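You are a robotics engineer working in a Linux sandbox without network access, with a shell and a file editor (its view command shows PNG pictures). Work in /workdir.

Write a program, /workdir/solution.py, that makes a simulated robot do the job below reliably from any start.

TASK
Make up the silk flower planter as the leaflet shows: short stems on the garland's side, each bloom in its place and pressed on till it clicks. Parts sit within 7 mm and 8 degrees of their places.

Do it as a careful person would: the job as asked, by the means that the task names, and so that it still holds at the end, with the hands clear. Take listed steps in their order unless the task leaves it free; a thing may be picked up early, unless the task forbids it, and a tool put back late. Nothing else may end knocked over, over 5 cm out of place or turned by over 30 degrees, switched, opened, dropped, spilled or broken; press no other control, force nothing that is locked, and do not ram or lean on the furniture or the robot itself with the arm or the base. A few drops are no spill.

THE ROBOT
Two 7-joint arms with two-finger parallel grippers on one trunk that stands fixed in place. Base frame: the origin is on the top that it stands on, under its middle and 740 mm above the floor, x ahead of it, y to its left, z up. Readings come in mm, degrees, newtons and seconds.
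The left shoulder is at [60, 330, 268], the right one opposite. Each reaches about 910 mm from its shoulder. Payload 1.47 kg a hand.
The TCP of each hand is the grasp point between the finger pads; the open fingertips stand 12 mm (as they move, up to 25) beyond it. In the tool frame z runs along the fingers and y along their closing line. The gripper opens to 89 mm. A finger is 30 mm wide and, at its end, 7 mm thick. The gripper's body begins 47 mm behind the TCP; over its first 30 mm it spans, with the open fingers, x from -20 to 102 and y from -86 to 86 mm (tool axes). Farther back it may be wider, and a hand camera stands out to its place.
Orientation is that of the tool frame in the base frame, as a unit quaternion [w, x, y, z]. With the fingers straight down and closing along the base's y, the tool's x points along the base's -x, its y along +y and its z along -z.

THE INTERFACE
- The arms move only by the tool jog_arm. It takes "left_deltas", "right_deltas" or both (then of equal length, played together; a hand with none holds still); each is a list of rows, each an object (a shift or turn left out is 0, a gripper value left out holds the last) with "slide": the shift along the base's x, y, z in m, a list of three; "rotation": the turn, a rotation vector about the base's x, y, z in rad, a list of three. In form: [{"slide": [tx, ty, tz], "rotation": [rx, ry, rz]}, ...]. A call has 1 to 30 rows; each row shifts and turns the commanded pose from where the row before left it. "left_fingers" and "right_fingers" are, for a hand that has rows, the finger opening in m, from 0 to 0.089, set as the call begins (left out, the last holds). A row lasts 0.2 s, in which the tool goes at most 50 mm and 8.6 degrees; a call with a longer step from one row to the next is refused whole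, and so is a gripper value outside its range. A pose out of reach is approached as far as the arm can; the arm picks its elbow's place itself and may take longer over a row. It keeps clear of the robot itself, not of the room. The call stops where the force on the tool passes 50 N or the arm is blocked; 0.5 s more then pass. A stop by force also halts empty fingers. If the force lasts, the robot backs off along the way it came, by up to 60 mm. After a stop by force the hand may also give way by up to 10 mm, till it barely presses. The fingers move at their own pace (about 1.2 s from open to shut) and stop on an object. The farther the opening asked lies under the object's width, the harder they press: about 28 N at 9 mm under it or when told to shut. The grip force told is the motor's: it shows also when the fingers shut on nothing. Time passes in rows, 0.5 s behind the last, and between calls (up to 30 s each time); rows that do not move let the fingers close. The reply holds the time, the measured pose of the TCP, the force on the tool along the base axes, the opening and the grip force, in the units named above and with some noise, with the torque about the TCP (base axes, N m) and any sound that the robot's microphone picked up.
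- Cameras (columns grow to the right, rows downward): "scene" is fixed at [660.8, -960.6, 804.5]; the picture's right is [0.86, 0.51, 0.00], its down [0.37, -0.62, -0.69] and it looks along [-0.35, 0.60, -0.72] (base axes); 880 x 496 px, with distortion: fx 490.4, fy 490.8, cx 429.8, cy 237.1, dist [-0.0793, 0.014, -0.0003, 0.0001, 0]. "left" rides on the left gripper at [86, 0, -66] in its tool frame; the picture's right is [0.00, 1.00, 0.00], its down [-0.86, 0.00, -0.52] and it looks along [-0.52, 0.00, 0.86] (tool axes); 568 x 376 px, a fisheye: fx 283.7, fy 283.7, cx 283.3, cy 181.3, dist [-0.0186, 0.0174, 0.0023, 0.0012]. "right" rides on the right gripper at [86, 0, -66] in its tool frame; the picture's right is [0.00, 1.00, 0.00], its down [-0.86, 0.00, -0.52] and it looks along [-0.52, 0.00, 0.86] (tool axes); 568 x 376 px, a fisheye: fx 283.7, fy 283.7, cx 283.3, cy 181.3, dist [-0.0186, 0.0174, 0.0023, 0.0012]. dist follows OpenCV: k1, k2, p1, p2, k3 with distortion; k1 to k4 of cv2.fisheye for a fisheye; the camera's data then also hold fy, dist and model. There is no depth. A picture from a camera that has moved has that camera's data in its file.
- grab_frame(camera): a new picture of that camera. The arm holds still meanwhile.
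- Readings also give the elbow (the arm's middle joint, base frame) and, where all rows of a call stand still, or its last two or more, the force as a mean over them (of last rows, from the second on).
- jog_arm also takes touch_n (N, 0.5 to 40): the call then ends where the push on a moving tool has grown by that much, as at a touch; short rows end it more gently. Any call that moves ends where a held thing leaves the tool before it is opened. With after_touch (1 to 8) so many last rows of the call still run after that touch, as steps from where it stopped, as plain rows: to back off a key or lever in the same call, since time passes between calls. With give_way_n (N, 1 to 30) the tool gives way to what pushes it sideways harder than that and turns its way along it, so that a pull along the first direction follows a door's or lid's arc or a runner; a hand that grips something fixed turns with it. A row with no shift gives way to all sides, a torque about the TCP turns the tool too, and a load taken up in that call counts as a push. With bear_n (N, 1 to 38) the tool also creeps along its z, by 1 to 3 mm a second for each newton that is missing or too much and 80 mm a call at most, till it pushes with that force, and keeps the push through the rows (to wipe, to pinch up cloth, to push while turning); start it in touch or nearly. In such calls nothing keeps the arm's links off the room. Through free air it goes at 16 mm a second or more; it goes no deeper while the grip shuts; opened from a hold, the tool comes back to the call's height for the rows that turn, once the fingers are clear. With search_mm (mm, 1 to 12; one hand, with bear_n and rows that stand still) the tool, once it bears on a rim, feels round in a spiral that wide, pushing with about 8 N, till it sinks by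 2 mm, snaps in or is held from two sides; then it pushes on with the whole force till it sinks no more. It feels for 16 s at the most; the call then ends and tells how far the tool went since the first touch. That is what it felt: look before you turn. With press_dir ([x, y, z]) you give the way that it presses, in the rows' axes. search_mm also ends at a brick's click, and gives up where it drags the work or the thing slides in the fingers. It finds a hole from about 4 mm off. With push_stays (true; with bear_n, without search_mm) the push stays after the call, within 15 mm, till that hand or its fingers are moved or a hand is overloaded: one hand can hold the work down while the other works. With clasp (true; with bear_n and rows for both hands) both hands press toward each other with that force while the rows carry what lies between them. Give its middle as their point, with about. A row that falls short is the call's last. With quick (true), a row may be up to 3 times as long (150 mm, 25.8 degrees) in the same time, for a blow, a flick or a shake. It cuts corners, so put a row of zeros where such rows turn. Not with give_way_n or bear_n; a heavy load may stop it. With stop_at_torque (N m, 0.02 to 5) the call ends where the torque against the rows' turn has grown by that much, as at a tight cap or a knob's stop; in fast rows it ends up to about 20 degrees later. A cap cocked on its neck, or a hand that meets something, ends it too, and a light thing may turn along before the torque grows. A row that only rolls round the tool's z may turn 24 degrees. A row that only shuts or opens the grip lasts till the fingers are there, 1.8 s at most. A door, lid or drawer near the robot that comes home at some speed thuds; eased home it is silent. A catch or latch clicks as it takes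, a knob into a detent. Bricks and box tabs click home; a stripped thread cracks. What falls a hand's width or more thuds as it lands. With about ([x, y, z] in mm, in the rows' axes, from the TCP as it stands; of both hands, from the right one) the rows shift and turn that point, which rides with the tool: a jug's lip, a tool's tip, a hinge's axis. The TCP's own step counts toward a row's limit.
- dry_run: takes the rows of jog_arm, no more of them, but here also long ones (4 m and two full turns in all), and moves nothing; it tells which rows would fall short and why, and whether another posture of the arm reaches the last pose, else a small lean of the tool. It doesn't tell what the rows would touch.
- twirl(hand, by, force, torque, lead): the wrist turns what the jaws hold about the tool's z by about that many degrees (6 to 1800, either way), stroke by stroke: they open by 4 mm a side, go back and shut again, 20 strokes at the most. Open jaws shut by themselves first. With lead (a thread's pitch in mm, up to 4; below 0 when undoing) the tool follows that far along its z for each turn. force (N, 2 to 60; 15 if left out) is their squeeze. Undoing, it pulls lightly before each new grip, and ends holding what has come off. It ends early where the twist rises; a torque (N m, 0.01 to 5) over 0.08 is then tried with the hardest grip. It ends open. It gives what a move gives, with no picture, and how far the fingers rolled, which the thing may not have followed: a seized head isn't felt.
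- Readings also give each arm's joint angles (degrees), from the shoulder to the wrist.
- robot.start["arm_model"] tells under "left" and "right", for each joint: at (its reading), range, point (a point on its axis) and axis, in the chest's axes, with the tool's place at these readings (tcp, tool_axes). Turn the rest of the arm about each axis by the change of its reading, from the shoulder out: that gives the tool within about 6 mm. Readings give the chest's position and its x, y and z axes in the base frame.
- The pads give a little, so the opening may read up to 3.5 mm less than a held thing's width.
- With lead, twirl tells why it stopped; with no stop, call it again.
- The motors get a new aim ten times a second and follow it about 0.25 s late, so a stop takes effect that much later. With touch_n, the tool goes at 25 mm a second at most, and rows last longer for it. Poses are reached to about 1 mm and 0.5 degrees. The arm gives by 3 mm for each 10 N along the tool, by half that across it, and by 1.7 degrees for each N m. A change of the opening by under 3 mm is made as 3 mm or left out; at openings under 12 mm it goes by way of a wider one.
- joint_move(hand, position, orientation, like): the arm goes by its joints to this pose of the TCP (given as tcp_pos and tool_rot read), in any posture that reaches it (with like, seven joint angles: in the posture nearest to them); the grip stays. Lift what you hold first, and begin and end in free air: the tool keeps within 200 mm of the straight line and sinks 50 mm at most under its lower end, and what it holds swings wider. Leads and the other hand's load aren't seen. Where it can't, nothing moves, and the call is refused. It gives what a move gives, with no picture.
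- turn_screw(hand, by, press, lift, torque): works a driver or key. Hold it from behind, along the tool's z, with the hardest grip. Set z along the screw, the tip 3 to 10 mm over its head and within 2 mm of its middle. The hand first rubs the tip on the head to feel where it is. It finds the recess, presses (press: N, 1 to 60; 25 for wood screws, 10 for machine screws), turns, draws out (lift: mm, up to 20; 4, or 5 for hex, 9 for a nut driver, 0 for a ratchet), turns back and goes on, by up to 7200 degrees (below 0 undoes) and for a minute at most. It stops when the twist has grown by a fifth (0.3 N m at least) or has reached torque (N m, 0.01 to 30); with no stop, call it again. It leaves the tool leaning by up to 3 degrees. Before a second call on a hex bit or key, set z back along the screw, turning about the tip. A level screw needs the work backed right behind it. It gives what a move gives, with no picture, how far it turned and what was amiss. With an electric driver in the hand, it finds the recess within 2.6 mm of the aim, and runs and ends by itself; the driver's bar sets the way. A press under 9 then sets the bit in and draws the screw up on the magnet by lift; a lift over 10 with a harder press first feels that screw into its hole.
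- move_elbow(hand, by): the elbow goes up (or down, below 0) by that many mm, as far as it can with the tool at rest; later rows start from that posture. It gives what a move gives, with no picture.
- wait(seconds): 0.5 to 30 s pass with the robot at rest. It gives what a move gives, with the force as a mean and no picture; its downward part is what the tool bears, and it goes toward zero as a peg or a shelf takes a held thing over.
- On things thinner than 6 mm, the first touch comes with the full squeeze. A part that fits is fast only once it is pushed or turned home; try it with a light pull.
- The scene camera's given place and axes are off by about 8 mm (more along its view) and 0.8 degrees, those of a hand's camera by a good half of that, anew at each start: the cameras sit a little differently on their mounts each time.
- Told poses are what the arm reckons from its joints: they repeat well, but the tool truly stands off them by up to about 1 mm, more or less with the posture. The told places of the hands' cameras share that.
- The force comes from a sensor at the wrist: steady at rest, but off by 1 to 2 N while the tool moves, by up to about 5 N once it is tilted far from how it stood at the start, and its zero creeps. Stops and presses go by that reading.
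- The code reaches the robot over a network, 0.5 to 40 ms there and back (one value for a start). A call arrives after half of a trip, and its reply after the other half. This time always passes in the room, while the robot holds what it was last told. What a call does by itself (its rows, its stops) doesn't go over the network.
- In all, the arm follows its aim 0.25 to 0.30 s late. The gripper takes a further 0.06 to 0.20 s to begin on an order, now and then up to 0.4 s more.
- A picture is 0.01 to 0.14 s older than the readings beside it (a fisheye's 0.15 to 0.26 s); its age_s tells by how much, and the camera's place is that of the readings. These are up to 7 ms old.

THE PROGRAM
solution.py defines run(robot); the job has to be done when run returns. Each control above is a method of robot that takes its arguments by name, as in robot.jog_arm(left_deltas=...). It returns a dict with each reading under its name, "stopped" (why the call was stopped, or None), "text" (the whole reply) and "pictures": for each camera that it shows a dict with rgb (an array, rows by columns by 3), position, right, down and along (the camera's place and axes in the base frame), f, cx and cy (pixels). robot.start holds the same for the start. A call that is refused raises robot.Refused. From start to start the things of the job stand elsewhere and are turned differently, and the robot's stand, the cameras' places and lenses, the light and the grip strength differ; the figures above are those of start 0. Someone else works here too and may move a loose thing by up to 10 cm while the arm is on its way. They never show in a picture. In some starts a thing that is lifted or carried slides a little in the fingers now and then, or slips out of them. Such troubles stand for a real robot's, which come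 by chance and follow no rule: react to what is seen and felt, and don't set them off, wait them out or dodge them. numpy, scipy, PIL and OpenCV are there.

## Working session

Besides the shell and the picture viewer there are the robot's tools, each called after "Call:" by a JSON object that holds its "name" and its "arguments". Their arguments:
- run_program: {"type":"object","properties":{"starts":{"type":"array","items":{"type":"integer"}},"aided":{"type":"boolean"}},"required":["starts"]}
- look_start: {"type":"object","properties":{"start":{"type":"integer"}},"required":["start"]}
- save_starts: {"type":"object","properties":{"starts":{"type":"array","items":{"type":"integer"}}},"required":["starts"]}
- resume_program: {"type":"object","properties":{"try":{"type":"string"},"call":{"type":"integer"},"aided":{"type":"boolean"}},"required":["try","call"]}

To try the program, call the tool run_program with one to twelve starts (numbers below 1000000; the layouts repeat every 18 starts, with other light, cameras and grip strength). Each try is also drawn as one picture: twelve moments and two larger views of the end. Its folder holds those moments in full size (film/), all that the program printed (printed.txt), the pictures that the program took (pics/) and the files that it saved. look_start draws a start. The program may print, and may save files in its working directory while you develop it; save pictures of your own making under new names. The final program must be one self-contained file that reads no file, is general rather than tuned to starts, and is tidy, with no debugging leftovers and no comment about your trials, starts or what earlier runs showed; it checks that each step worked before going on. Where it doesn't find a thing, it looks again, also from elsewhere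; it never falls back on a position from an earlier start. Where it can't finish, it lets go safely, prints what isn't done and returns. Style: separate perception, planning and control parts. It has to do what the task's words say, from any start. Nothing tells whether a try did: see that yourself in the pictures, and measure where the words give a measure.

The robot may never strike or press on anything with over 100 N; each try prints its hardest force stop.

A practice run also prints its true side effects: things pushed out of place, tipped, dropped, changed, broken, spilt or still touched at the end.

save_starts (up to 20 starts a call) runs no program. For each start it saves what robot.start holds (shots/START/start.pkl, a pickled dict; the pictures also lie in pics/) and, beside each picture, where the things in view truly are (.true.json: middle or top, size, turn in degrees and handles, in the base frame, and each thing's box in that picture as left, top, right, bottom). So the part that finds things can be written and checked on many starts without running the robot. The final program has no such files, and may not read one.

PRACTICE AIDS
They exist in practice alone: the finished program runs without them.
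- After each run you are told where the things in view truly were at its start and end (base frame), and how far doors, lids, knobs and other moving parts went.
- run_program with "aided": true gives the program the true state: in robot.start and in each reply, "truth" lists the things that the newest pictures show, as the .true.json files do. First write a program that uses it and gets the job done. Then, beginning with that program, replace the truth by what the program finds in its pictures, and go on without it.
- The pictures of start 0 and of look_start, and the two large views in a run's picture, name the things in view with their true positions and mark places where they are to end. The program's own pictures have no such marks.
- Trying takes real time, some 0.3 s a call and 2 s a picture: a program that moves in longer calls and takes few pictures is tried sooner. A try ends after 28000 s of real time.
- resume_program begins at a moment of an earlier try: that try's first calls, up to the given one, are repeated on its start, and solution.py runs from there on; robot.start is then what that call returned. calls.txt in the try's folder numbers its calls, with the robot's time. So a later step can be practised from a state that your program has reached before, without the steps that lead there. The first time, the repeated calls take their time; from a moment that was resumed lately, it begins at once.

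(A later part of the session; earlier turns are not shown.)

```bash
cd /workdir && cat src/s_job.py
```

```text
SAFE_HEIGHT, SURVEY_HEIGHT = 313.0, 425.0
HEXAGONS = np.vstack([np.zeros(3), heading(np.array([0, 180, 60, 240, 120, 300])),
                      1.73 * heading(np.array([30, 210, 330, 150, 90, 270])), 2 * heading(np.array([0, 180]))])


class Job:
    """The leaflet's steps. One hand works while the other waits; after any trouble the table is looked over anew."""
    MOST_TROUBLES, MOST_MOVES = 14, 60

    def __init__(self, robot):
        self.rig = Rig(robot)
        self.scene = self.hand = self.hold = self.taken = None
        self.surveyed, self.way_back, self.misses = False, [], []
        self.calibrated, self.refined = set(), set()

    # ---- The whole job

    def run(self):
        troubles, in_doubt = 0, True
        for _ in range(self.MOST_MOVES):
            try:
                if in_doubt:
                    self.recover()
                    self.survey()
                    self.put_loads_aside()
                    in_doubt = False
                if self.scene.open_steps():
                    self.advance()
                else:
                    self.check_result()
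                    break
            except (Trouble, self.rig.robot.Refused) as trouble:
                print(f"Trouble: {trouble}.")
                in_doubt, troubles = True, troubles + 1
                if troubles > self.MOST_TROUBLES:
                    break
        self.finish()

    def advance(self):
        """Do the next thing that the leaflet asks for, or prepare it."""
        scene, step = self.scene, self.scene.open_steps()[0]
        if scene.seated and not scene.garland_known:
            return self.find_garland()
        for hole, _ in scene.mounted:
            if hole in scene.unchecked:
                return self.check_stem(hole)
        if scene.seated and not scene.mounted:
            for hand in (other(self.hand), self.hand):
                self.refine_camera(hand)
        shoulder = self.rig.arms[self.nearest_hand()].shoulder
        hole = max(step, key=lambda hole: norm(scene.place(hole, step[hole]).middle - shoulder))
        plan = self.pick(self.planner().next_move(step[hole], scene.place(hole, step[hole])))
        if plan is None:
            return
        if not plan.mounting:
            self.set_down([plan.place])
        elif step[hole] == "holder":
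            self.seat_holder(plan)
        elif step[hole] in STEM_LENGTH:
            self.plant_stem(plan, hole)
        else:
            self.press_bloom(plan, hole)

    def check_result(self):
        """Look the finished planter over from both ends of its front."""
        self.use(self.nearest_hand())
        middle = self.scene.holder.pose.out((0, 0, 150))
        views = self.inspect(middle, 270, 45, bearing(self.scene.holder.pose.R[:, 1]))
        for key in self.scene.mounted:
            if presence(self.scene.standing(*key), views, self.scene.walls()) < 0:
                raise Trouble(f"{name(self.scene.mounted[key])} is not at hole {key[0]}")

    def finish(self):
        try:
            self.recover()
            self.put_loads_aside()
            if self.hand:
                self.park(self.hand)
        except (Trouble, self.rig.robot.Refused) as trouble:
            print(f"The hand stays where it is: {trouble}.")
        steps = self.scene.open_steps() if self.scene else STEPS
        print("Not done: " + ", ".join(kind for step in steps for kind in step.values()) if steps else "The planter is made up.")

    def recover(self):
        """Open fingers that have lost their load, and draw back into free air."""
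        rig = self.rig
        for hand, load in rig.held().items():
            if not rig.grips(hand, load.kind):
                rig.loads[hand] = None
                rig.fingers(hand, self.hold.opening)
        while self.way_back:
            rig.feel(self.hand, self.way_back.pop(), 15.0)

    def put_loads_aside(self):
        for hand in self.rig.held():
            self.use(hand)
            self.set_down(resting_places(self.scene, self.taken, self.rig.arms[hand].shoulder))

    # ---- Arms

    def room(self):
        if self.surveyed:
            return self.scene.room() + [TABLE_TOP]
        return [self.scene.table.wall(), TABLE_TOP, Unexplored(self.scene.table, [arm.shoulder for arm in self.rig.arms.values()])]

    def space(self):
        return self.rig.space(self.hand, self.room())

    def nearest_hand(self):
        table = self.scene.table
        work = self.scene.crates["planter"].middle if "planter" in self.scene.crates else table.frame.out([*(table.low + table.high) / 2, 0])
        return min(HANDS, key=lambda hand: norm(self.rig.arms[hand].shoulder - work))

    def planner(self):
        """A planner that counts on the working arm making way for the other."""
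        rig, stations = self.rig, {}
        for hand in (self.nearest_hand(), other(self.nearest_hand())):
            rest = rig.solids(other(hand))[:None if hand == self.hand else 1]
            stations[hand] = Space(rig.arms[hand], hand_spheres(50), [], CAMERA_POLE + rest), rig.joints(hand)
        return Planner(self.scene, stations, self.misses)

    def park(self, hand):
        table, space = self.scene.table, self.rig.space(hand, self.room())
        middle = table.frame.into(self.rig.arms[self.nearest_hand()].shoulder)[0]
        work = Box(table.frame, (middle - 420, table.low[1] + 140, 0), (middle + 420, table.high[1] - 150, 600))
        self.rig.travel(space, parking(space, self.rig.joints(hand), work))

    def use(self, hand):
        if hand != self.hand:
            self.hand = hand
            self.park(other(hand))

    # ---- Looking

    def go_to_any(self, space, poses, costs, near=None):
        """Go to the handiest of the poses that the arm can get to, in a posture like the one given. False if to none."""
        here = self.rig.joints(space.arm.hand) if near is None else near
        for _ in range(3):
            found = poses and best_posture(space, here, poses, costs)
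            if not found:
                break
            try:
                self.rig.travel(space, found[1])
                return True
            except NoWay:
                costs = costs + [300 * (norm(pose.p - poses[found[0]].p) < 90) for pose in poses]
        return False

    def look_at(self, target, distance, slant, bearings, near=None):
        """Close pictures of a point, one for each yaw and side of it that the hand can get to."""
        views = []
        for yaw, side in bearings:
            if self.go_to_any(self.space(), *viewpoints(target, distance, slant, yaw, side, views, self.scene.room()), near):
                views.append(self.rig.photo(self.hand))
        return views

    def inspect(self, target, distance, slant, yaw, near=None):
        """Close pictures of a point from either side of a yaw."""
        views = self.look_at(target, distance, slant, [(yaw, -1), (yaw, 1)], near)
        if not views:
            raise Trouble("no free place is found to look from")
        return views

    def survey(self):
        """Look the table over from above, with more pictures and with the other hand as long as something is missing."""
        rig = self.rig
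        overview = rig.photo("scene")
        if self.scene is None:
            feet = [Turned(level(arm.shoulder), UP, [(0, 75), (300, 75)]) for arm in rig.arms.values()]
            self.scene = Scene(find_table(overview), CAMERA_POLE + feet)
        scene = self.scene
        held = list(rig.held().values())
        height = SURVEY_HEIGHT + 70 * len(held)
        for hand in HANDS:
            self.rise(hand, height + 15)
        self.surveyed, views = False, []
        coverage = Coverage(spots_to_survey(overview, scene.table, [arm.shoulder for arm in rig.arms.values()]), height)
        near = self.nearest_hand()
        for hand, most in ((near, 9), (other(near), 4), (near, 6), (other(near), 5)):
            self.use(hand)
            views += self.sweep(coverage, most)
            if hand not in self.calibrated:
                views += self.calibrate(views)
            scene.take_stock([view for view in views if any(view.camera is rig.cameras[known] for known in self.calibrated)])
            if not scene.unseen(held):
                break
            coverage.wanted += 1
        needed = ["holder", "planter"] + [kind for step in scene.open_steps()[:1] for kind in step.values()]
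        if any(kind not in [thing.kind for thing in [*scene.crates.values(), *scene.loose, *held]] for kind in needed):
            raise Trouble("not found: " + ", ".join(scene.unseen(held)))
        self.surveyed = True

    def rise(self, hand, height):
        """Bring a hand up over whatever may stand on the table."""
        rig = self.rig
        space = rig.space(hand, (self.scene.room() if self.scene.crates else [self.scene.table.wall()]) + [TABLE_TOP])
        pose = rig.pose(hand)
        lack = SAFE_HEIGHT - (pose.out(space.tool_spheres[:, :3])[:, 2] - space.tool_spheres[:, 3]).min()
        if lack > 0 and lack < 60 and follow(space, rig.joints(hand), [pose.shifted(lack * UP)]) is not None:
            rig.glide(hand, pose.shifted(lack * UP))
        elif lack > 0:
            poses = [looking(level(pose.p) + shift + height * UP, 0, 25, yaw) for yaw in range(0, 360, 45) for shift in 90 * HEXAGONS[:7]]
            self.go_to_any(space, poses, np.zeros(len(poses)))

    def sweep(self, coverage, most):
        rig, hand = self.rig, self.hand
        if not rig.loads[hand]:
            rig.fingers(hand, WIDE_OPEN)
        views = [rig.photo(hand)]
        coverage.add(views[0])
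        while len(views) <= most and self.go_to_any(self.space(), *coverage.viewpoints(views[0])):
            views.append(rig.photo(hand))
            coverage.add(views[-1])
        return views

    def calibrate(self, views):
        """Learn how the hand's camera sits from pictures of the holder's holes; returns the pictures taken for it."""
        camera = self.rig.cameras[self.hand]
        for view in views:
            view.renew()
        floor = PLANTER_FLOOR if self.scene.seated else 0.0
        holder = self.scene.holder if self.surveyed else find_crate("holder", views, self.scene.table, floor=floor, least=0.5)
        if holder is None:
            return []
        top, yaw = holder.pose.out((0, 0, SIZES["holder"][2])), bearing(holder.pose.R[:, 1])
        close = self.look_at(top, 210 if self.surveyed else 330, 20, [(yaw + turned, 0) for turned in (0, 120, 240)])
        own = [view for view in views if view.camera is camera] + close
        for reach in (18, 5):
            holder, count = fit_holes(holder, own, [camera], reach)
            for view in own:
                view.renew()
        if count >= 8:
            self.calibrated.add(self.hand)
        if self.surveyed:
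            self.scene.confirm(close, top)
        return close

    def refine_camera(self, hand):
        """Calibrate from close by, once, if that hand can get there."""
        if hand not in self.refined and norm(level(self.scene.holder.middle - self.rig.arms[hand].shoulder)) < 820:
            self.use(hand)
            self.calibrate(self.scene.views)
            self.refined.add(hand)

    def find_garland(self):
        self.use(self.nearest_hand())
        planter, views = self.scene.crates["planter"], []
        shoulder = self.rig.arms[self.hand].shoulder
        for side, along in itertools.product((1, -1), (0, 1)):
            inward = planter.pose.R[:, 1] * np.sign(planter.pose.R[:, 1] @ (planter.middle - shoulder)) * side
            views += self.look_at(planter.middle - 38 * inward, 210, 52, [(bearing(inward), along)])
            self.scene.confirm(views[-1:], planter.middle)
            self.scene.turn_to_garland(views)
            if self.scene.garland_known:
                return
        raise Trouble("the garland is not seen on either side")

    # ---- Picking

    def pick(self, plan):
        """Look closely at the thing, plan anew, and take it up. Returns the plan that is followed, if one is left."""
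        rig, scene, hand = self.rig, self.scene, plan.hand
        self.refine_camera(hand)
        self.use(hand)
        views = self.inspect(plan.thing.middle, 200, self.slant_for(plan.thing), yaw_of(plan.pick.goal), near=plan.pick.posture)
        scene.confirm(views, plan.thing.middle)
        thing = scene.restudy(plan.thing, views)
        if thing.kind in BLOOMS and 20 < thing.lean < 160:
            thing = scene.restudy(thing, views + self.inspect(thing.middle, 200, 55, bearing(thing.axis)))
        plan = self.planner().transfer(hand, thing, plan.place, plan.mounting)
        if plan is None:
            return None
        self.hold, self.taken, visit = plan.hold, thing, plan.pick
        self.misses.append(visit.goal)
        rig.fingers(hand, self.hold.opening)
        rig.travel(self.space(), visit.posture)
        view = rig.photo(hand)
        scene.confirm([view], thing.middle)
        self.way_back = [visit.aside]
        self.grip(visit.goal, thing)
        rig.loads[hand] = thing.placed(rig.pose(hand).inverse())
        scene.remove(thing)
        self.way_back = [visit.aloft, visit.above]
        self.withdraw()
        if not rig.grips(hand, thing.kind):
            raise Trouble(f"{name(thing)} did not come along")
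        self.misses.pop()
        return plan

    @staticmethod
    def slant_for(thing):
        return 20 if thing.kind == "holder" else 55 if thing.kind in BLOOMS or thing.lean < 45 else 28

    def grip(self, goal, thing):
        rig, hand = self.rig, self.hand
        short = rig.feel(hand, goal, 5.0, creep=8)
        if short > 3.5 or rig.pose(hand).gap(goal)[0] > 4.5:
            raise Trouble(f"the fingers came to a stop {short:.0f} mm short of {name(thing)}")
        if rig.state["stopped"]:
            rig.shift(hand, 1.5 * UP)
        width = rig.fingers(hand, self.hold.squeeze)
        if not rig.grips(hand, thing.kind):
            rig.fingers(hand, self.hold.opening)
            raise Trouble(f"the fingers closed to {width:.0f} mm on {name(thing)}")

    def withdraw(self):
        while self.way_back:
            self.rig.glide(self.hand, self.way_back.pop(), touch=12.0)

    # ---- Putting

    def check_load(self, view):
        """Take in how the load lies in the fingers now."""
        rig, hand = self.rig, self.hand
        if not rig.grips(hand, rig.loads[hand].kind):
            raise Trouble(f"{name(rig.loads[hand])} is no longer in the hand")
        rig.loads[hand] = study_load(rig.loads[hand], view) or rig.loads[hand]
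        self.hold = replace(self.hold, load=rig.loads[hand])

    def bring(self, places):
        """Carry the load to just above the first of the places that the arm can reach.

        Returns that place, the visit, and a picture from there."""
        rig, hand = self.rig, self.hand
        for place in places:
            space = self.space()
            visit = best_visit(space, rig.joints(hand), put_visits(self.scene.room(), self.hold, place), picking=False)
            if visit:
                rig.travel(space, visit.posture)
                self.way_back = [visit.aloft]
                rig.glide(hand, visit.above)
                view = rig.photo(hand)
                self.check_load(view)
                self.scene.confirm([view], place.middle)
                return place, visit, view
        raise Trouble(f"{name(rig.loads[hand])} can't be brought to its place as it is held")

    def aim(self, visit, place):
        """The tool pose, like the visit's, at which the load as it lies now is let go at the place."""
        held = self.rig.loads[self.hand].placed(visit.goal)
        goal = held.motion_to(drop_point(self.hold, place)) * visit.goal
        distance, angle = goal.gap(visit.goal)
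        if distance > 14 or angle > 10:
            raise Trouble(f"{name(place)} has shifted in the hand")
        return goal

    def let_go(self, visit):
        rig, hand = self.rig, self.hand
        rig.fingers(hand, self.hold.opening)
        rig.loads[hand] = None
        self.way_back = [rig.pose(hand).shifted(visit.aside.p - visit.goal.p)]
        self.withdraw()

    def probe(self, goal, depth, spacing, touch):
        """Lower the load past a rim that lies so far above the goal. Where it meets the rim, try beside.

        Returns the goal as far aside as it went in."""
        rig, hand = self.rig, self.hand
        for offset in spacing * HEXAGONS @ turn(UP, yaw_of(goal)).T:
            aim = goal.shifted(offset)
            rig.glide(hand, aim.shifted((depth + 4) * UP))
            if rig.feel(hand, aim.shifted((depth - 7) * UP), touch, creep=11) < 2.5:
                return aim
            rig.shift(hand, (aim.p[2] + depth + 4 - rig.pose(hand).p[2]) * UP)
        raise Trouble(f"{name(rig.loads[hand])} does not go in")

    def sink(self, goal, touch, leeway):
        """Lower the load to the goal or till it bears, which must be within the leeway."""
        short = self.rig.feel(self.hand, goal, touch, creep=8)
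        if short > leeway:
            raise Trouble(f"{name(self.rig.loads[self.hand])} sticks {short:.0f} mm above its place")

    def seat_holder(self, plan):
        scene, planter = self.scene, self.scene.crates["planter"]
        views = self.inspect(planter.middle + 26 * UP, 250, 25, yaw_of(plan.put.goal), near=plan.put.posture)
        scene.confirm(views, planter.middle)
        self.check_load(views[-1])
        scene.add(fit_rim(planter, views))
        place, visit, _ = self.bring([scene.place(None, "holder")])
        goal = self.enter_planter(self.aim(visit, place), place)
        self.sink(goal.shifted(-1.5 * UP), 8.0, 5.0)
        holder = self.rig.loads[self.hand].placed(self.rig.pose(self.hand)).pose
        scene.add(Crate("planter", upright(level(holder.p), bearing(holder.R[:, 0]))))
        scene.add(scene.place(None, "holder"))
        self.let_go(visit)

    def enter_planter(self, goal, place):
        """Dip a corner of the holder in, bring it up against the end wall and then the side wall, and level it.

        Returns the goal as far aside as the walls turned out to be."""
        rig, hand = self.rig, self.hand
        entry = best_entry(rig.space(hand, self.room(), hand_spheres(rig.opening(hand))), rig.joints(hand), goal, place)
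        leans, offset, stroke = entry.leans(), entry.first_offset(), entry.STANDOFF + entry.PLAY + 2.5
        rig.glide(hand, entry.pose(leans[0], offset + (entry.DIP + 6) * UP))
        self.sink(entry.pose(leans[0], offset), 4.0, 2.5)
        for wall, lean, then in zip((entry.end, entry.side), leans, leans[1:]):
            short = rig.feel(hand, entry.pose(lean, offset + stroke * wall), 4.0, creep=stroke)
            offset = offset + (stroke - short + entry.DIP * (lean @ UP) @ wall - entry.PLAY) * wall
            rig.glide(hand, entry.pose(then, offset))
        return goal.shifted(level(offset))

    def plant_stem(self, plan, hole):
        scene, kind = self.scene, plan.thing.kind
        top = scene.holder.pose.out(HOLES[hole])
        views = self.inspect(top, 200, 28, yaw_of(plan.put.goal), near=plan.put.posture)
        scene.confirm(views, top)
        self.check_load(views[-1])
        scene.restudy_holder(views)
        place, visit, _ = self.bring([scene.place(hole, kind)])
        goal, depth = self.aim(visit, place), sunk(drop_point(self.hold, place))
        scene.unchecked.add(hole)
        self.sink(self.probe(goal, depth, 3.5, 3.5), 4.0, max(depth - 14, 3))
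        scene.mount(hole, place)
        self.let_go(visit)

    def check_stem(self, hole):
        """See whether a stem has sunk to the bottom of its hole."""
        place = self.scene.place(hole, stem_for(hole))
        self.scene.check_hole(hole, self.inspect(place.at(place.length - 45), 190, 60, yaw_of(self.rig.pose(self.hand))))

    def press_bloom(self, plan, hole):
        rig, scene, hand, kind = self.rig, self.scene, self.hand, plan.thing.kind
        tip = scene.standing(hole, stem_for(hole)).tip
        views = self.inspect(tip - 15 * UP, 170, 58, yaw_of(plan.put.goal), near=plan.put.posture)
        scene.confirm(views, tip)
        self.check_load(views[-1])
        scene.restudy_stem(hole, views)
        _, visit, view = self.bring([scene.place(hole, kind)])
        scene.restudy_stem(hole, views + [view.bare()] * 3)
        place = scene.place(hole, kind)
        idle = rig.force(hand)
        self.press(self.probe(self.aim(visit, place), sunk(place), 2.5, 3.0), idle)
        scene.mount(hole, place)
        self.let_go(visit)

    def press(self, goal, idle):
        """Push the bloom straight down, bit by bit, till it clicks; then take the push off."""
        rig, hand = self.rig, self.hand
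        start = asked = rig.pose(hand).p
        try:
            while not rig.heard("snap"):
                here = rig.pose(hand).p
                if norm(rig.force(hand) - idle) > 42 or here[2] < goal.p[2] - 9:
                    raise Trouble(f"{name(rig.loads[hand])} does not click")
                step = 0.7 * level(start - here) - 1.2 * UP
                rig.shift(hand, step)
                asked = asked + step
        finally:
            if not rig.state["stopped"]:
                rig.shift(hand, rig.pose(hand).p - asked)

    def set_down(self, places):
        """Put the load on the table. One that meets it early, as it lies askew in the fingers, is pressed level."""
        place, visit, _ = self.bring(places)
        goal = self.aim(visit, place).shifted(-1.0 * UP)
        if self.rig.feel(self.hand, goal, 3.5, creep=8) > 8:
            self.rig.feel(self.hand, goal, 8.0, creep=8)
        self.scene.add(place)
        self.let_go(visit)


def yaw_of(tool):
    """The way that the hand's camera faces, seen from above."""
    return bearing(tool.R[:, 1]) - 90


def run(robot):
    Job(robot).run()
```

```bash
cd /workdir && cat src/a_head.py src/b_kit.py
```

```text
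"""Make up the silk flower planter with a two-armed robot.

Units are mm, degrees and newtons; places are in the base frame unless said otherwise.
The file has four parts: geometry, perception, planning and control.
"""
import copy
import itertools
from collections import Counter
from dataclasses import dataclass, field, replace

import cv2
import numpy as np
from scipy import ndimage, optimize
from scipy.spatial.distance import cdist
from scipy.spatial.transform import Rotation

UP = np.array([0.0, 0.0, 1.0])
HANDS = ("left", "right")
RANDOM = np.random.default_rng(0)


class Trouble(Exception):
    """A step did not work out; the text says what was seen or felt."""


class NoWay(Trouble):
    """An arm can't get to where it should, though it has touched nothing."""


# ======================================================================================
# Geometry
# ======================================================================================

def unit(v):
    v = np.asarray(v, float)
    return v / np.maximum(np.linalg.norm(v, axis=-1, keepdims=True), 1e-12)


def norm(v):
    return np.linalg.norm(v, axis=-1)


def grid(*axes):
    return np.stack(np.meshgrid(*axes, indexing="ij"), -1).astype(float)


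def heading(degrees):
    """The level unit vector at this angle from the base's x."""
    a = np.radians(degrees)
    return np.stack([np.cos(a), np.sin(a), np.zeros_like(a)], -1)


def bearing(v):
    return np.degrees(np.arctan2(v[1], v[0]))


def level(v):
    return np.asarray(v, float) * [1.0, 1.0, 0.0]


def turn(axis, degrees):
    return Rotation.from_rotvec(unit(axis) * np.radians(degrees)).as_matrix()


def angle_between(a, b):
    return np.degrees(np.arccos(np.clip(np.sum(unit(a) * unit(b), -1), -1, 1)))


def turn_between(a, b):
    """The smallest turn that takes direction a to direction b."""
    return turn(np.cross(a, b), angle_between(a, b))


def axes_from(z, x):
    """Right-handed axes (as columns) with this z, and x as near to the given one as can be."""
    z = unit(z)
    x = unit(np.asarray(x, float) - z * np.dot(x, z))
    return np.column_stack([x, np.cross(z, x), z])


class Pose:
    """A rigid placement: origin p and axes R (as columns)."""

    def __init__(self, p=(0, 0, 0), R=np.eye(3)):
        self.p, self.R = np.array(p, float), np.array(R, float)

    def __mul__(self, other):
        return Pose(self.p + self.R @ other.p, self.R @ other.R)

    def inverse(self):
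        return Pose(-self.R.T @ self.p, self.R.T)

    def out(self, points):
        """From this frame to its parent."""
        return np.asarray(points, float) @ self.R.T + self.p

    def into(self, points):
        """From the parent to this frame."""
        return (np.asarray(points, float) - self.p) @ self.R

    def shifted(self, shift):
        return Pose(self.p + shift, self.R)

    def turned(self, R, about):
        return Pose(about + R @ (self.p - about), R @ self.R)

    def gap(self, other):
        """Distance and angle to another pose."""
        angle = Rotation.from_matrix(other.R @ self.R.T).magnitude()
        return norm(other.p - self.p), np.degrees(angle)

    def toward(self, other, share):
        spin = Rotation.from_matrix(other.R @ self.R.T).as_rotvec()
        return Pose(self.p + share * (other.p - self.p),
                    Rotation.from_rotvec(share * spin).as_matrix() @ self.R)

    def nudged(self, six):
        """Shifted (mm) and turned (degrees) by six small numbers in its own axes."""
        return self * Pose(six[:3], Rotation.from_rotvec(np.radians(six[3:])).as_matrix())


def upright(p, yaw):
    return Pose(p, turn(UP, yaw))


# The kit. Boxes are length, width and height; their frame stands under their middle, x along them.
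SIZES = {"planter": (270.0, 76.0, 52.0), "holder": (250.0, 56.0, 62.0), "block": (170.0, 104.0, 36.0),
         "board": (190.0, 125.0, 10.0)}
PLANTER_WALL = 8.0
PLANTER_FLOOR = 8.0
HOLES = np.array([(x, -16.0 * (-1) ** i, SIZES["holder"][2]) for i, x in enumerate(np.linspace(-105, 105, 6))])
HOLE_DEPTH = 45.0
LEAFLET = np.array([420.0, 297.0])
LEAFLET_LEAN = 27.0
STEM_LENGTH = {"long": 179.0, "short": 124.0}
STEM_FOOT = 48.0
PIN = 9.0
BLOOMS = ("red", "white", "yellow", "purple")
BLOOM_HEIGHT = 40.0
BLOOM_WIDTH = 44.0
BLOOM_WAIST = 27.0
UPRIGHT, ON_ITS_SIDE, UPSIDE_DOWN = 0, 52, 180
BLOOM_RESTS = {UPRIGHT: BLOOM_WAIST, ON_ITS_SIDE: 20.5, UPSIDE_DOWN: 13.0}  # the waist's height, by lean
SOCKET = [(0, 5.5), (9, 5.5)]
PETALS = [(9.5, 7), (12, 13), (18, 19), (25, 21.5), (33, 21), (39, 14)]

# What the leaflet shows, step by step: the part for each hole. The holder's -y is the garland's side.
STEPS = [{None: "holder"}, {1: "long", 3: "long", 5: "long"}, {0: "short", 2: "short", 4: "short"},
         {1: "red", 3: "white", 5: "red"}, {0: "yellow", 2: "purple", 4: "yellow"}]

# Colour classes, one bit each. A pixel with none shows nothing that can be told.
TABLE, WHITE, WOOD, OLIVE, GREEN, RED, YELLOW, PURPLE = (1 << bit for bit in range(8))
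PALE, BACKGROUND = WHITE | WOOD, TABLE | WHITE | WOOD
COLOURS = {"planter": PALE, "holder": OLIVE | GREEN, "block": PALE, "board": PALE, "leaflet": 255 ^ TABLE,
           "long": GREEN, "short": GREEN, "red": RED, "white": WHITE, "yellow": YELLOW, "purple": PURPLE}


class Box:
    def __init__(self, pose, low, high):
        low, high = np.array(low, float), np.array(high, float)
        self.pose, self.half = pose * Pose((low + high) / 2), (high - low) / 2
        reach = np.abs(self.pose.R) @ self.half
        self.bounds = self.pose.p - reach, self.pose.p + reach

    @classmethod
    def standing(cls, pose, size):
        return cls(pose, (-size[0] / 2, -size[1] / 2, 0), (size[0] / 2, size[1] / 2, size[2]))

    def corners(self):
        return self.pose.out(self.half * list(itertools.product((-1, 1), repeat=3)))

    def distance(self, points):
        over = np.abs(self.pose.into(points)) - self.half
        return norm(np.maximum(over, 0)) + np.minimum(over.max(-1), 0)

    def crossed(self, eye, points):
        """Where the lines of sight to the points enter the box, as shares of their lengths; infinite if never."""
        start = self.pose.into(eye)
        run = self.pose.into(points) - start + 1e-9
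        a, b = (-self.half - start) / run, (self.half - start) / run
        enter, leave = np.minimum(a, b).max(-1), np.maximum(a, b).min(-1)
        return np.where((enter < leave) & (leave > 0), enter, np.inf)


class Turned:
    """A solid of revolution, given by its radius along its axis."""

    def __init__(self, foot, axis, outline):
        self.foot, self.axis, self.outline = np.array(foot, float), unit(axis), np.array(outline, float)
        ends = self.foot + np.outer(self.outline[[0, -1], 0], self.axis)
        radius = self.outline[:, 1].max()
        self.bounds = ends.min(0) - radius, ends.max(0) + radius

    def corners(self):
        ring = heading(np.arange(0, 360, 15.0)) @ axes_from(self.axis, (0.36, 0.48, 0.8)).T
        return np.vstack([self.foot + along * self.axis + radius * ring for along, radius in self.outline])

    def distance(self, points):
        along = (points - self.foot) @ self.axis
        flat = np.stack([along, norm(points - self.foot - along[:, None] * self.axis)], -1)
        rim = np.vstack([self.outline[0] * [1, 0], self.outline, self.outline[-1] * [1, 0]])
        start, run = rim[:-1], np.diff(rim, axis=0)
        offset = flat[:, None] - start
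        share = np.clip((offset * run).sum(-1) / np.maximum((run * run).sum(-1), 1e-9), 0, 1)
        gap = norm(offset - share[..., None] * run).min(1)
        inside = flat[:, 1] < np.interp(along, *self.outline.T, left=-1, right=-1)
        return np.where(inside, -gap, gap)


class Foliage(Turned):
    """Where a stem's leaves may be. They fill little of it."""


class Balls:
    def __init__(self, spheres):
        self.centres, self.radii = spheres[:, :3], spheres[:, 3]
        self.bounds = (self.centres - self.radii[:, None]).min(0), (self.centres + self.radii[:, None]).max(0)

    def distance(self, points):
        return (cdist(points, self.centres) - self.radii).min(1)


FAR = 45.0


def clearance(solids, centres, radii):
    """The gap between each sphere and the nearest solid, FAR at the most."""
    points, reach = centres.reshape(-1, 3), np.broadcast_to(radii, centres.shape[:-1]).ravel()
    gaps = np.full(len(points), FAR)
    low, high = (points - (reach + FAR)[:, None]).T.copy(), (points + (reach + FAR)[:, None]).T.copy()
    for solid in solids:
        near = np.flatnonzero((low[2] < solid.bounds[1][2]) & (high[2] > solid.bounds[0][2]))
        for k in (0, 1):
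            near = near[(low[k, near] < solid.bounds[1][k]) & (high[k, near] > solid.bounds[0][k])]
        if len(near):
            gaps[near] = np.minimum(gaps[near], solid.distance(points[near]) - reach[near])
    return gaps.reshape(centres.shape[:-1])


def beads(*corners, spacing=0.7):
    """Spheres (x, y, z, radius) strung along a line of such spheres."""
    corners = np.array(corners, float)
    strung = [corners[:1]]
    for a, b in zip(corners, corners[1:]):
        count = int(np.ceil(norm(b[:3] - a[:3]) / (spacing * (a[3] + b[3]) / 2)))
        strung.append(np.linspace(a, b, count + 1)[1:])
    return np.vstack(strung)


def placed_spheres(spheres, pose):
    return np.column_stack([pose.out(spheres[:, :3]), spheres[:, 3]])


@dataclass(eq=False)
class Crate:
    """The planter, the holder, a wooden rack, or the leaflet (its frame is under its front edge, y to its back)."""
    kind: str
    pose: Pose
    overturned = False

    @property
    def middle(self):
        return self.box.pose.p

    @property
    def seated(self):
        return self.kind == "holder" and abs(self.pose.p[2] - PLANTER_FLOOR) < 4

    @property
    def box(self):
        if self.kind == "leaflet":
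            return Box.standing(self.pose * Pose(R=turn((1, 0, 0), -LEAFLET_LEAN)), (LEAFLET[0], 2, LEAFLET[1]))
        return Box.standing(self.pose, SIZES[self.kind])

    def walls(self):
        """What can't be seen through."""
        if self.kind != "planter":
            return [self.box]
        x, y, z = np.array(SIZES["planter"]) * [0.5, 0.5, 1]
        return [Box(self.pose, low, high) for low, high in (
            ((-x, -y, 0), (x, PLANTER_WALL - y, z)), ((-x, y - PLANTER_WALL, 0), (x, y, z)),
            ((-x, -y, 0), (PLANTER_WALL - x, y, z)), ((x - PLANTER_WALL, -y, 0), (x, y, z)),
            ((-x, -y, 0), (x, y, PLANTER_FLOOR)))]

    def solids(self):
        """What can't be moved through: that takes in the board's pegs and the leaflet's stand."""
        if self.kind == "board":
            return [self.box] + [Turned(self.pose.out((x, y, 0)), UP, [(0, 6), (17, 6), (17.1, 2), (25, 2)])
                                 for x in (-62, 0, 62) for y in (-32, 32)]
        if self.kind == "leaflet":
            return [Box(self.box.pose, -self.box.half - 4, self.box.half + [4, 150, 4])]
        return self.walls()

    def pieces(self):
        """Convex pieces to look for, each with its colours and how exactly it is known."""
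        if self.seated:
            x, y, z = np.array(SIZES["holder"]) * [0.5, 0.5, 1]
            return [(Box(self.pose, (-x, -y, SIZES["planter"][2] - PLANTER_FLOOR), (x, y, z)), OLIVE, 0.8)]
        return [(self.box, COLOURS[self.kind], 0.4)]

    def probes(self):
        """Points that show its colour from all sides."""
        return self.box.pose.out(0.85 * self.box.half * grid((-1, -0.5, 0, 0.5, 1), (-1, 0, 1), (0, 1)).reshape(-1, 3))

    def spheres(self):
        length, width, height = SIZES[self.kind]
        end, side = length / 2 - 12, width / 2 - 12
        rows = [beads((-end, y, z, 16), (end, y, z, 16), spacing=1.4) for y in (-side, side) for z in (13, height - 13)]
        return placed_spheres(np.vstack(rows), self.pose)

    def placed(self, pose):
        return Crate(self.kind, pose * self.pose)

    def frames(self):
        """Its frame, and the others in which it looks the same."""
        return [self.pose * upright((0, 0, 0), yaw) for yaw in (0, 180)]

    def motion_to(self, other):
        return min(other.frames(), key=lambda frame: frame.gap(self.pose)[1]) * self.pose.inverse()


@dataclass(eq=False)
class Part:
    """A stem or a bloom: where its lower end is and which way it points from there."""
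    kind: str
    foot: np.ndarray
    axis: np.ndarray

    @property
    def is_stem(self):
        return self.kind in STEM_LENGTH

    @property
    def length(self):
        return STEM_LENGTH.get(self.kind, BLOOM_HEIGHT)

    @property
    def tip(self):
        return self.at(self.length)

    @property
    def middle(self):
        return self.at(self.length / 2 if self.is_stem else BLOOM_WAIST)

    @property
    def lean(self):
        return angle_between(self.axis, UP)

    @property
    def overturned(self):
        return not self.is_stem and self.lean > 110

    def at(self, along):
        return self.foot + np.multiply.outer(along, self.axis)

    def _turned(self, outline):
        return Turned(self.foot, self.axis, outline)

    def leaves(self):
        return Foliage(self.foot, self.axis, [(self.length - 70, 3), (self.length - 42, 22), (self.length - 39, 22)])

    def solids(self):
        if not self.is_stem:
            return [self._turned(SOCKET + PETALS)]
        end = self.length
        return [self._turned([(0, 4), (STEM_FOOT, 4), (STEM_FOOT + 1, 3), (end - 15, 3), (end - 12, 5), (end - PIN, 5),
                              (end - PIN + 0.1, 2), (end, 2)]), self.leaves()]

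    def pieces(self):
        """Convex pieces to look for, each with its colours and how exactly it is known."""
        if not self.is_stem:
            return [(self._turned(PETALS), COLOURS[self.kind], 1.2), (self._turned(SOCKET), GREEN | OLIVE, 0.4)]
        end = self.length
        outlines = [[(0, 1.5), (2, 3), (5, 4), (STEM_FOOT, 4)], [(STEM_FOOT, 3), (end - 68, 3)],
                    [(end - 45, 3), (end - 14, 3)], [(end - 14, 3), (end - 11, 5), (end - PIN, 5)],
                    [(end - PIN, 2), (end - 2, 2), (end, 0.8)]]
        return [(self._turned(outline), GREEN, 0.25) for outline in outlines]

    def probes(self):
        """Points that show its colour from all sides."""
        if self.is_stem:
            return self.at(np.linspace(8, self.length - 12, 14))
        return self.middle + 7 * grid(*[(-1, 1)] * 3).reshape(-1, 3)

    def spheres(self):
        if self.is_stem:
            return np.vstack([beads((*self.at(4.0), 4), (*self.at(self.length - 4), 4), spacing=2),
                              [(*self.at(self.length - 48), 20)]])
        return np.array([(*self.at(5.5), 5.5), (*self.at(BLOOM_WAIST), 22)])

    def placed(self, pose):
        return Part(self.kind, pose.out(self.foot), pose.R @ self.axis)

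    def frames(self):
        """Frames at its foot, with z along it, all round. The first has a level x."""
        first = Pose(self.foot, axes_from(self.axis, np.cross(UP, self.axis) + [0, 1e-6, 0]))
        return [first * upright((0, 0, 0), roll) for roll in np.arange(0, 360, 7.5)]

    def motion_to(self, other):
        return Pose(other.foot, turn_between(self.axis, other.axis)) * Pose(-self.foot)
```

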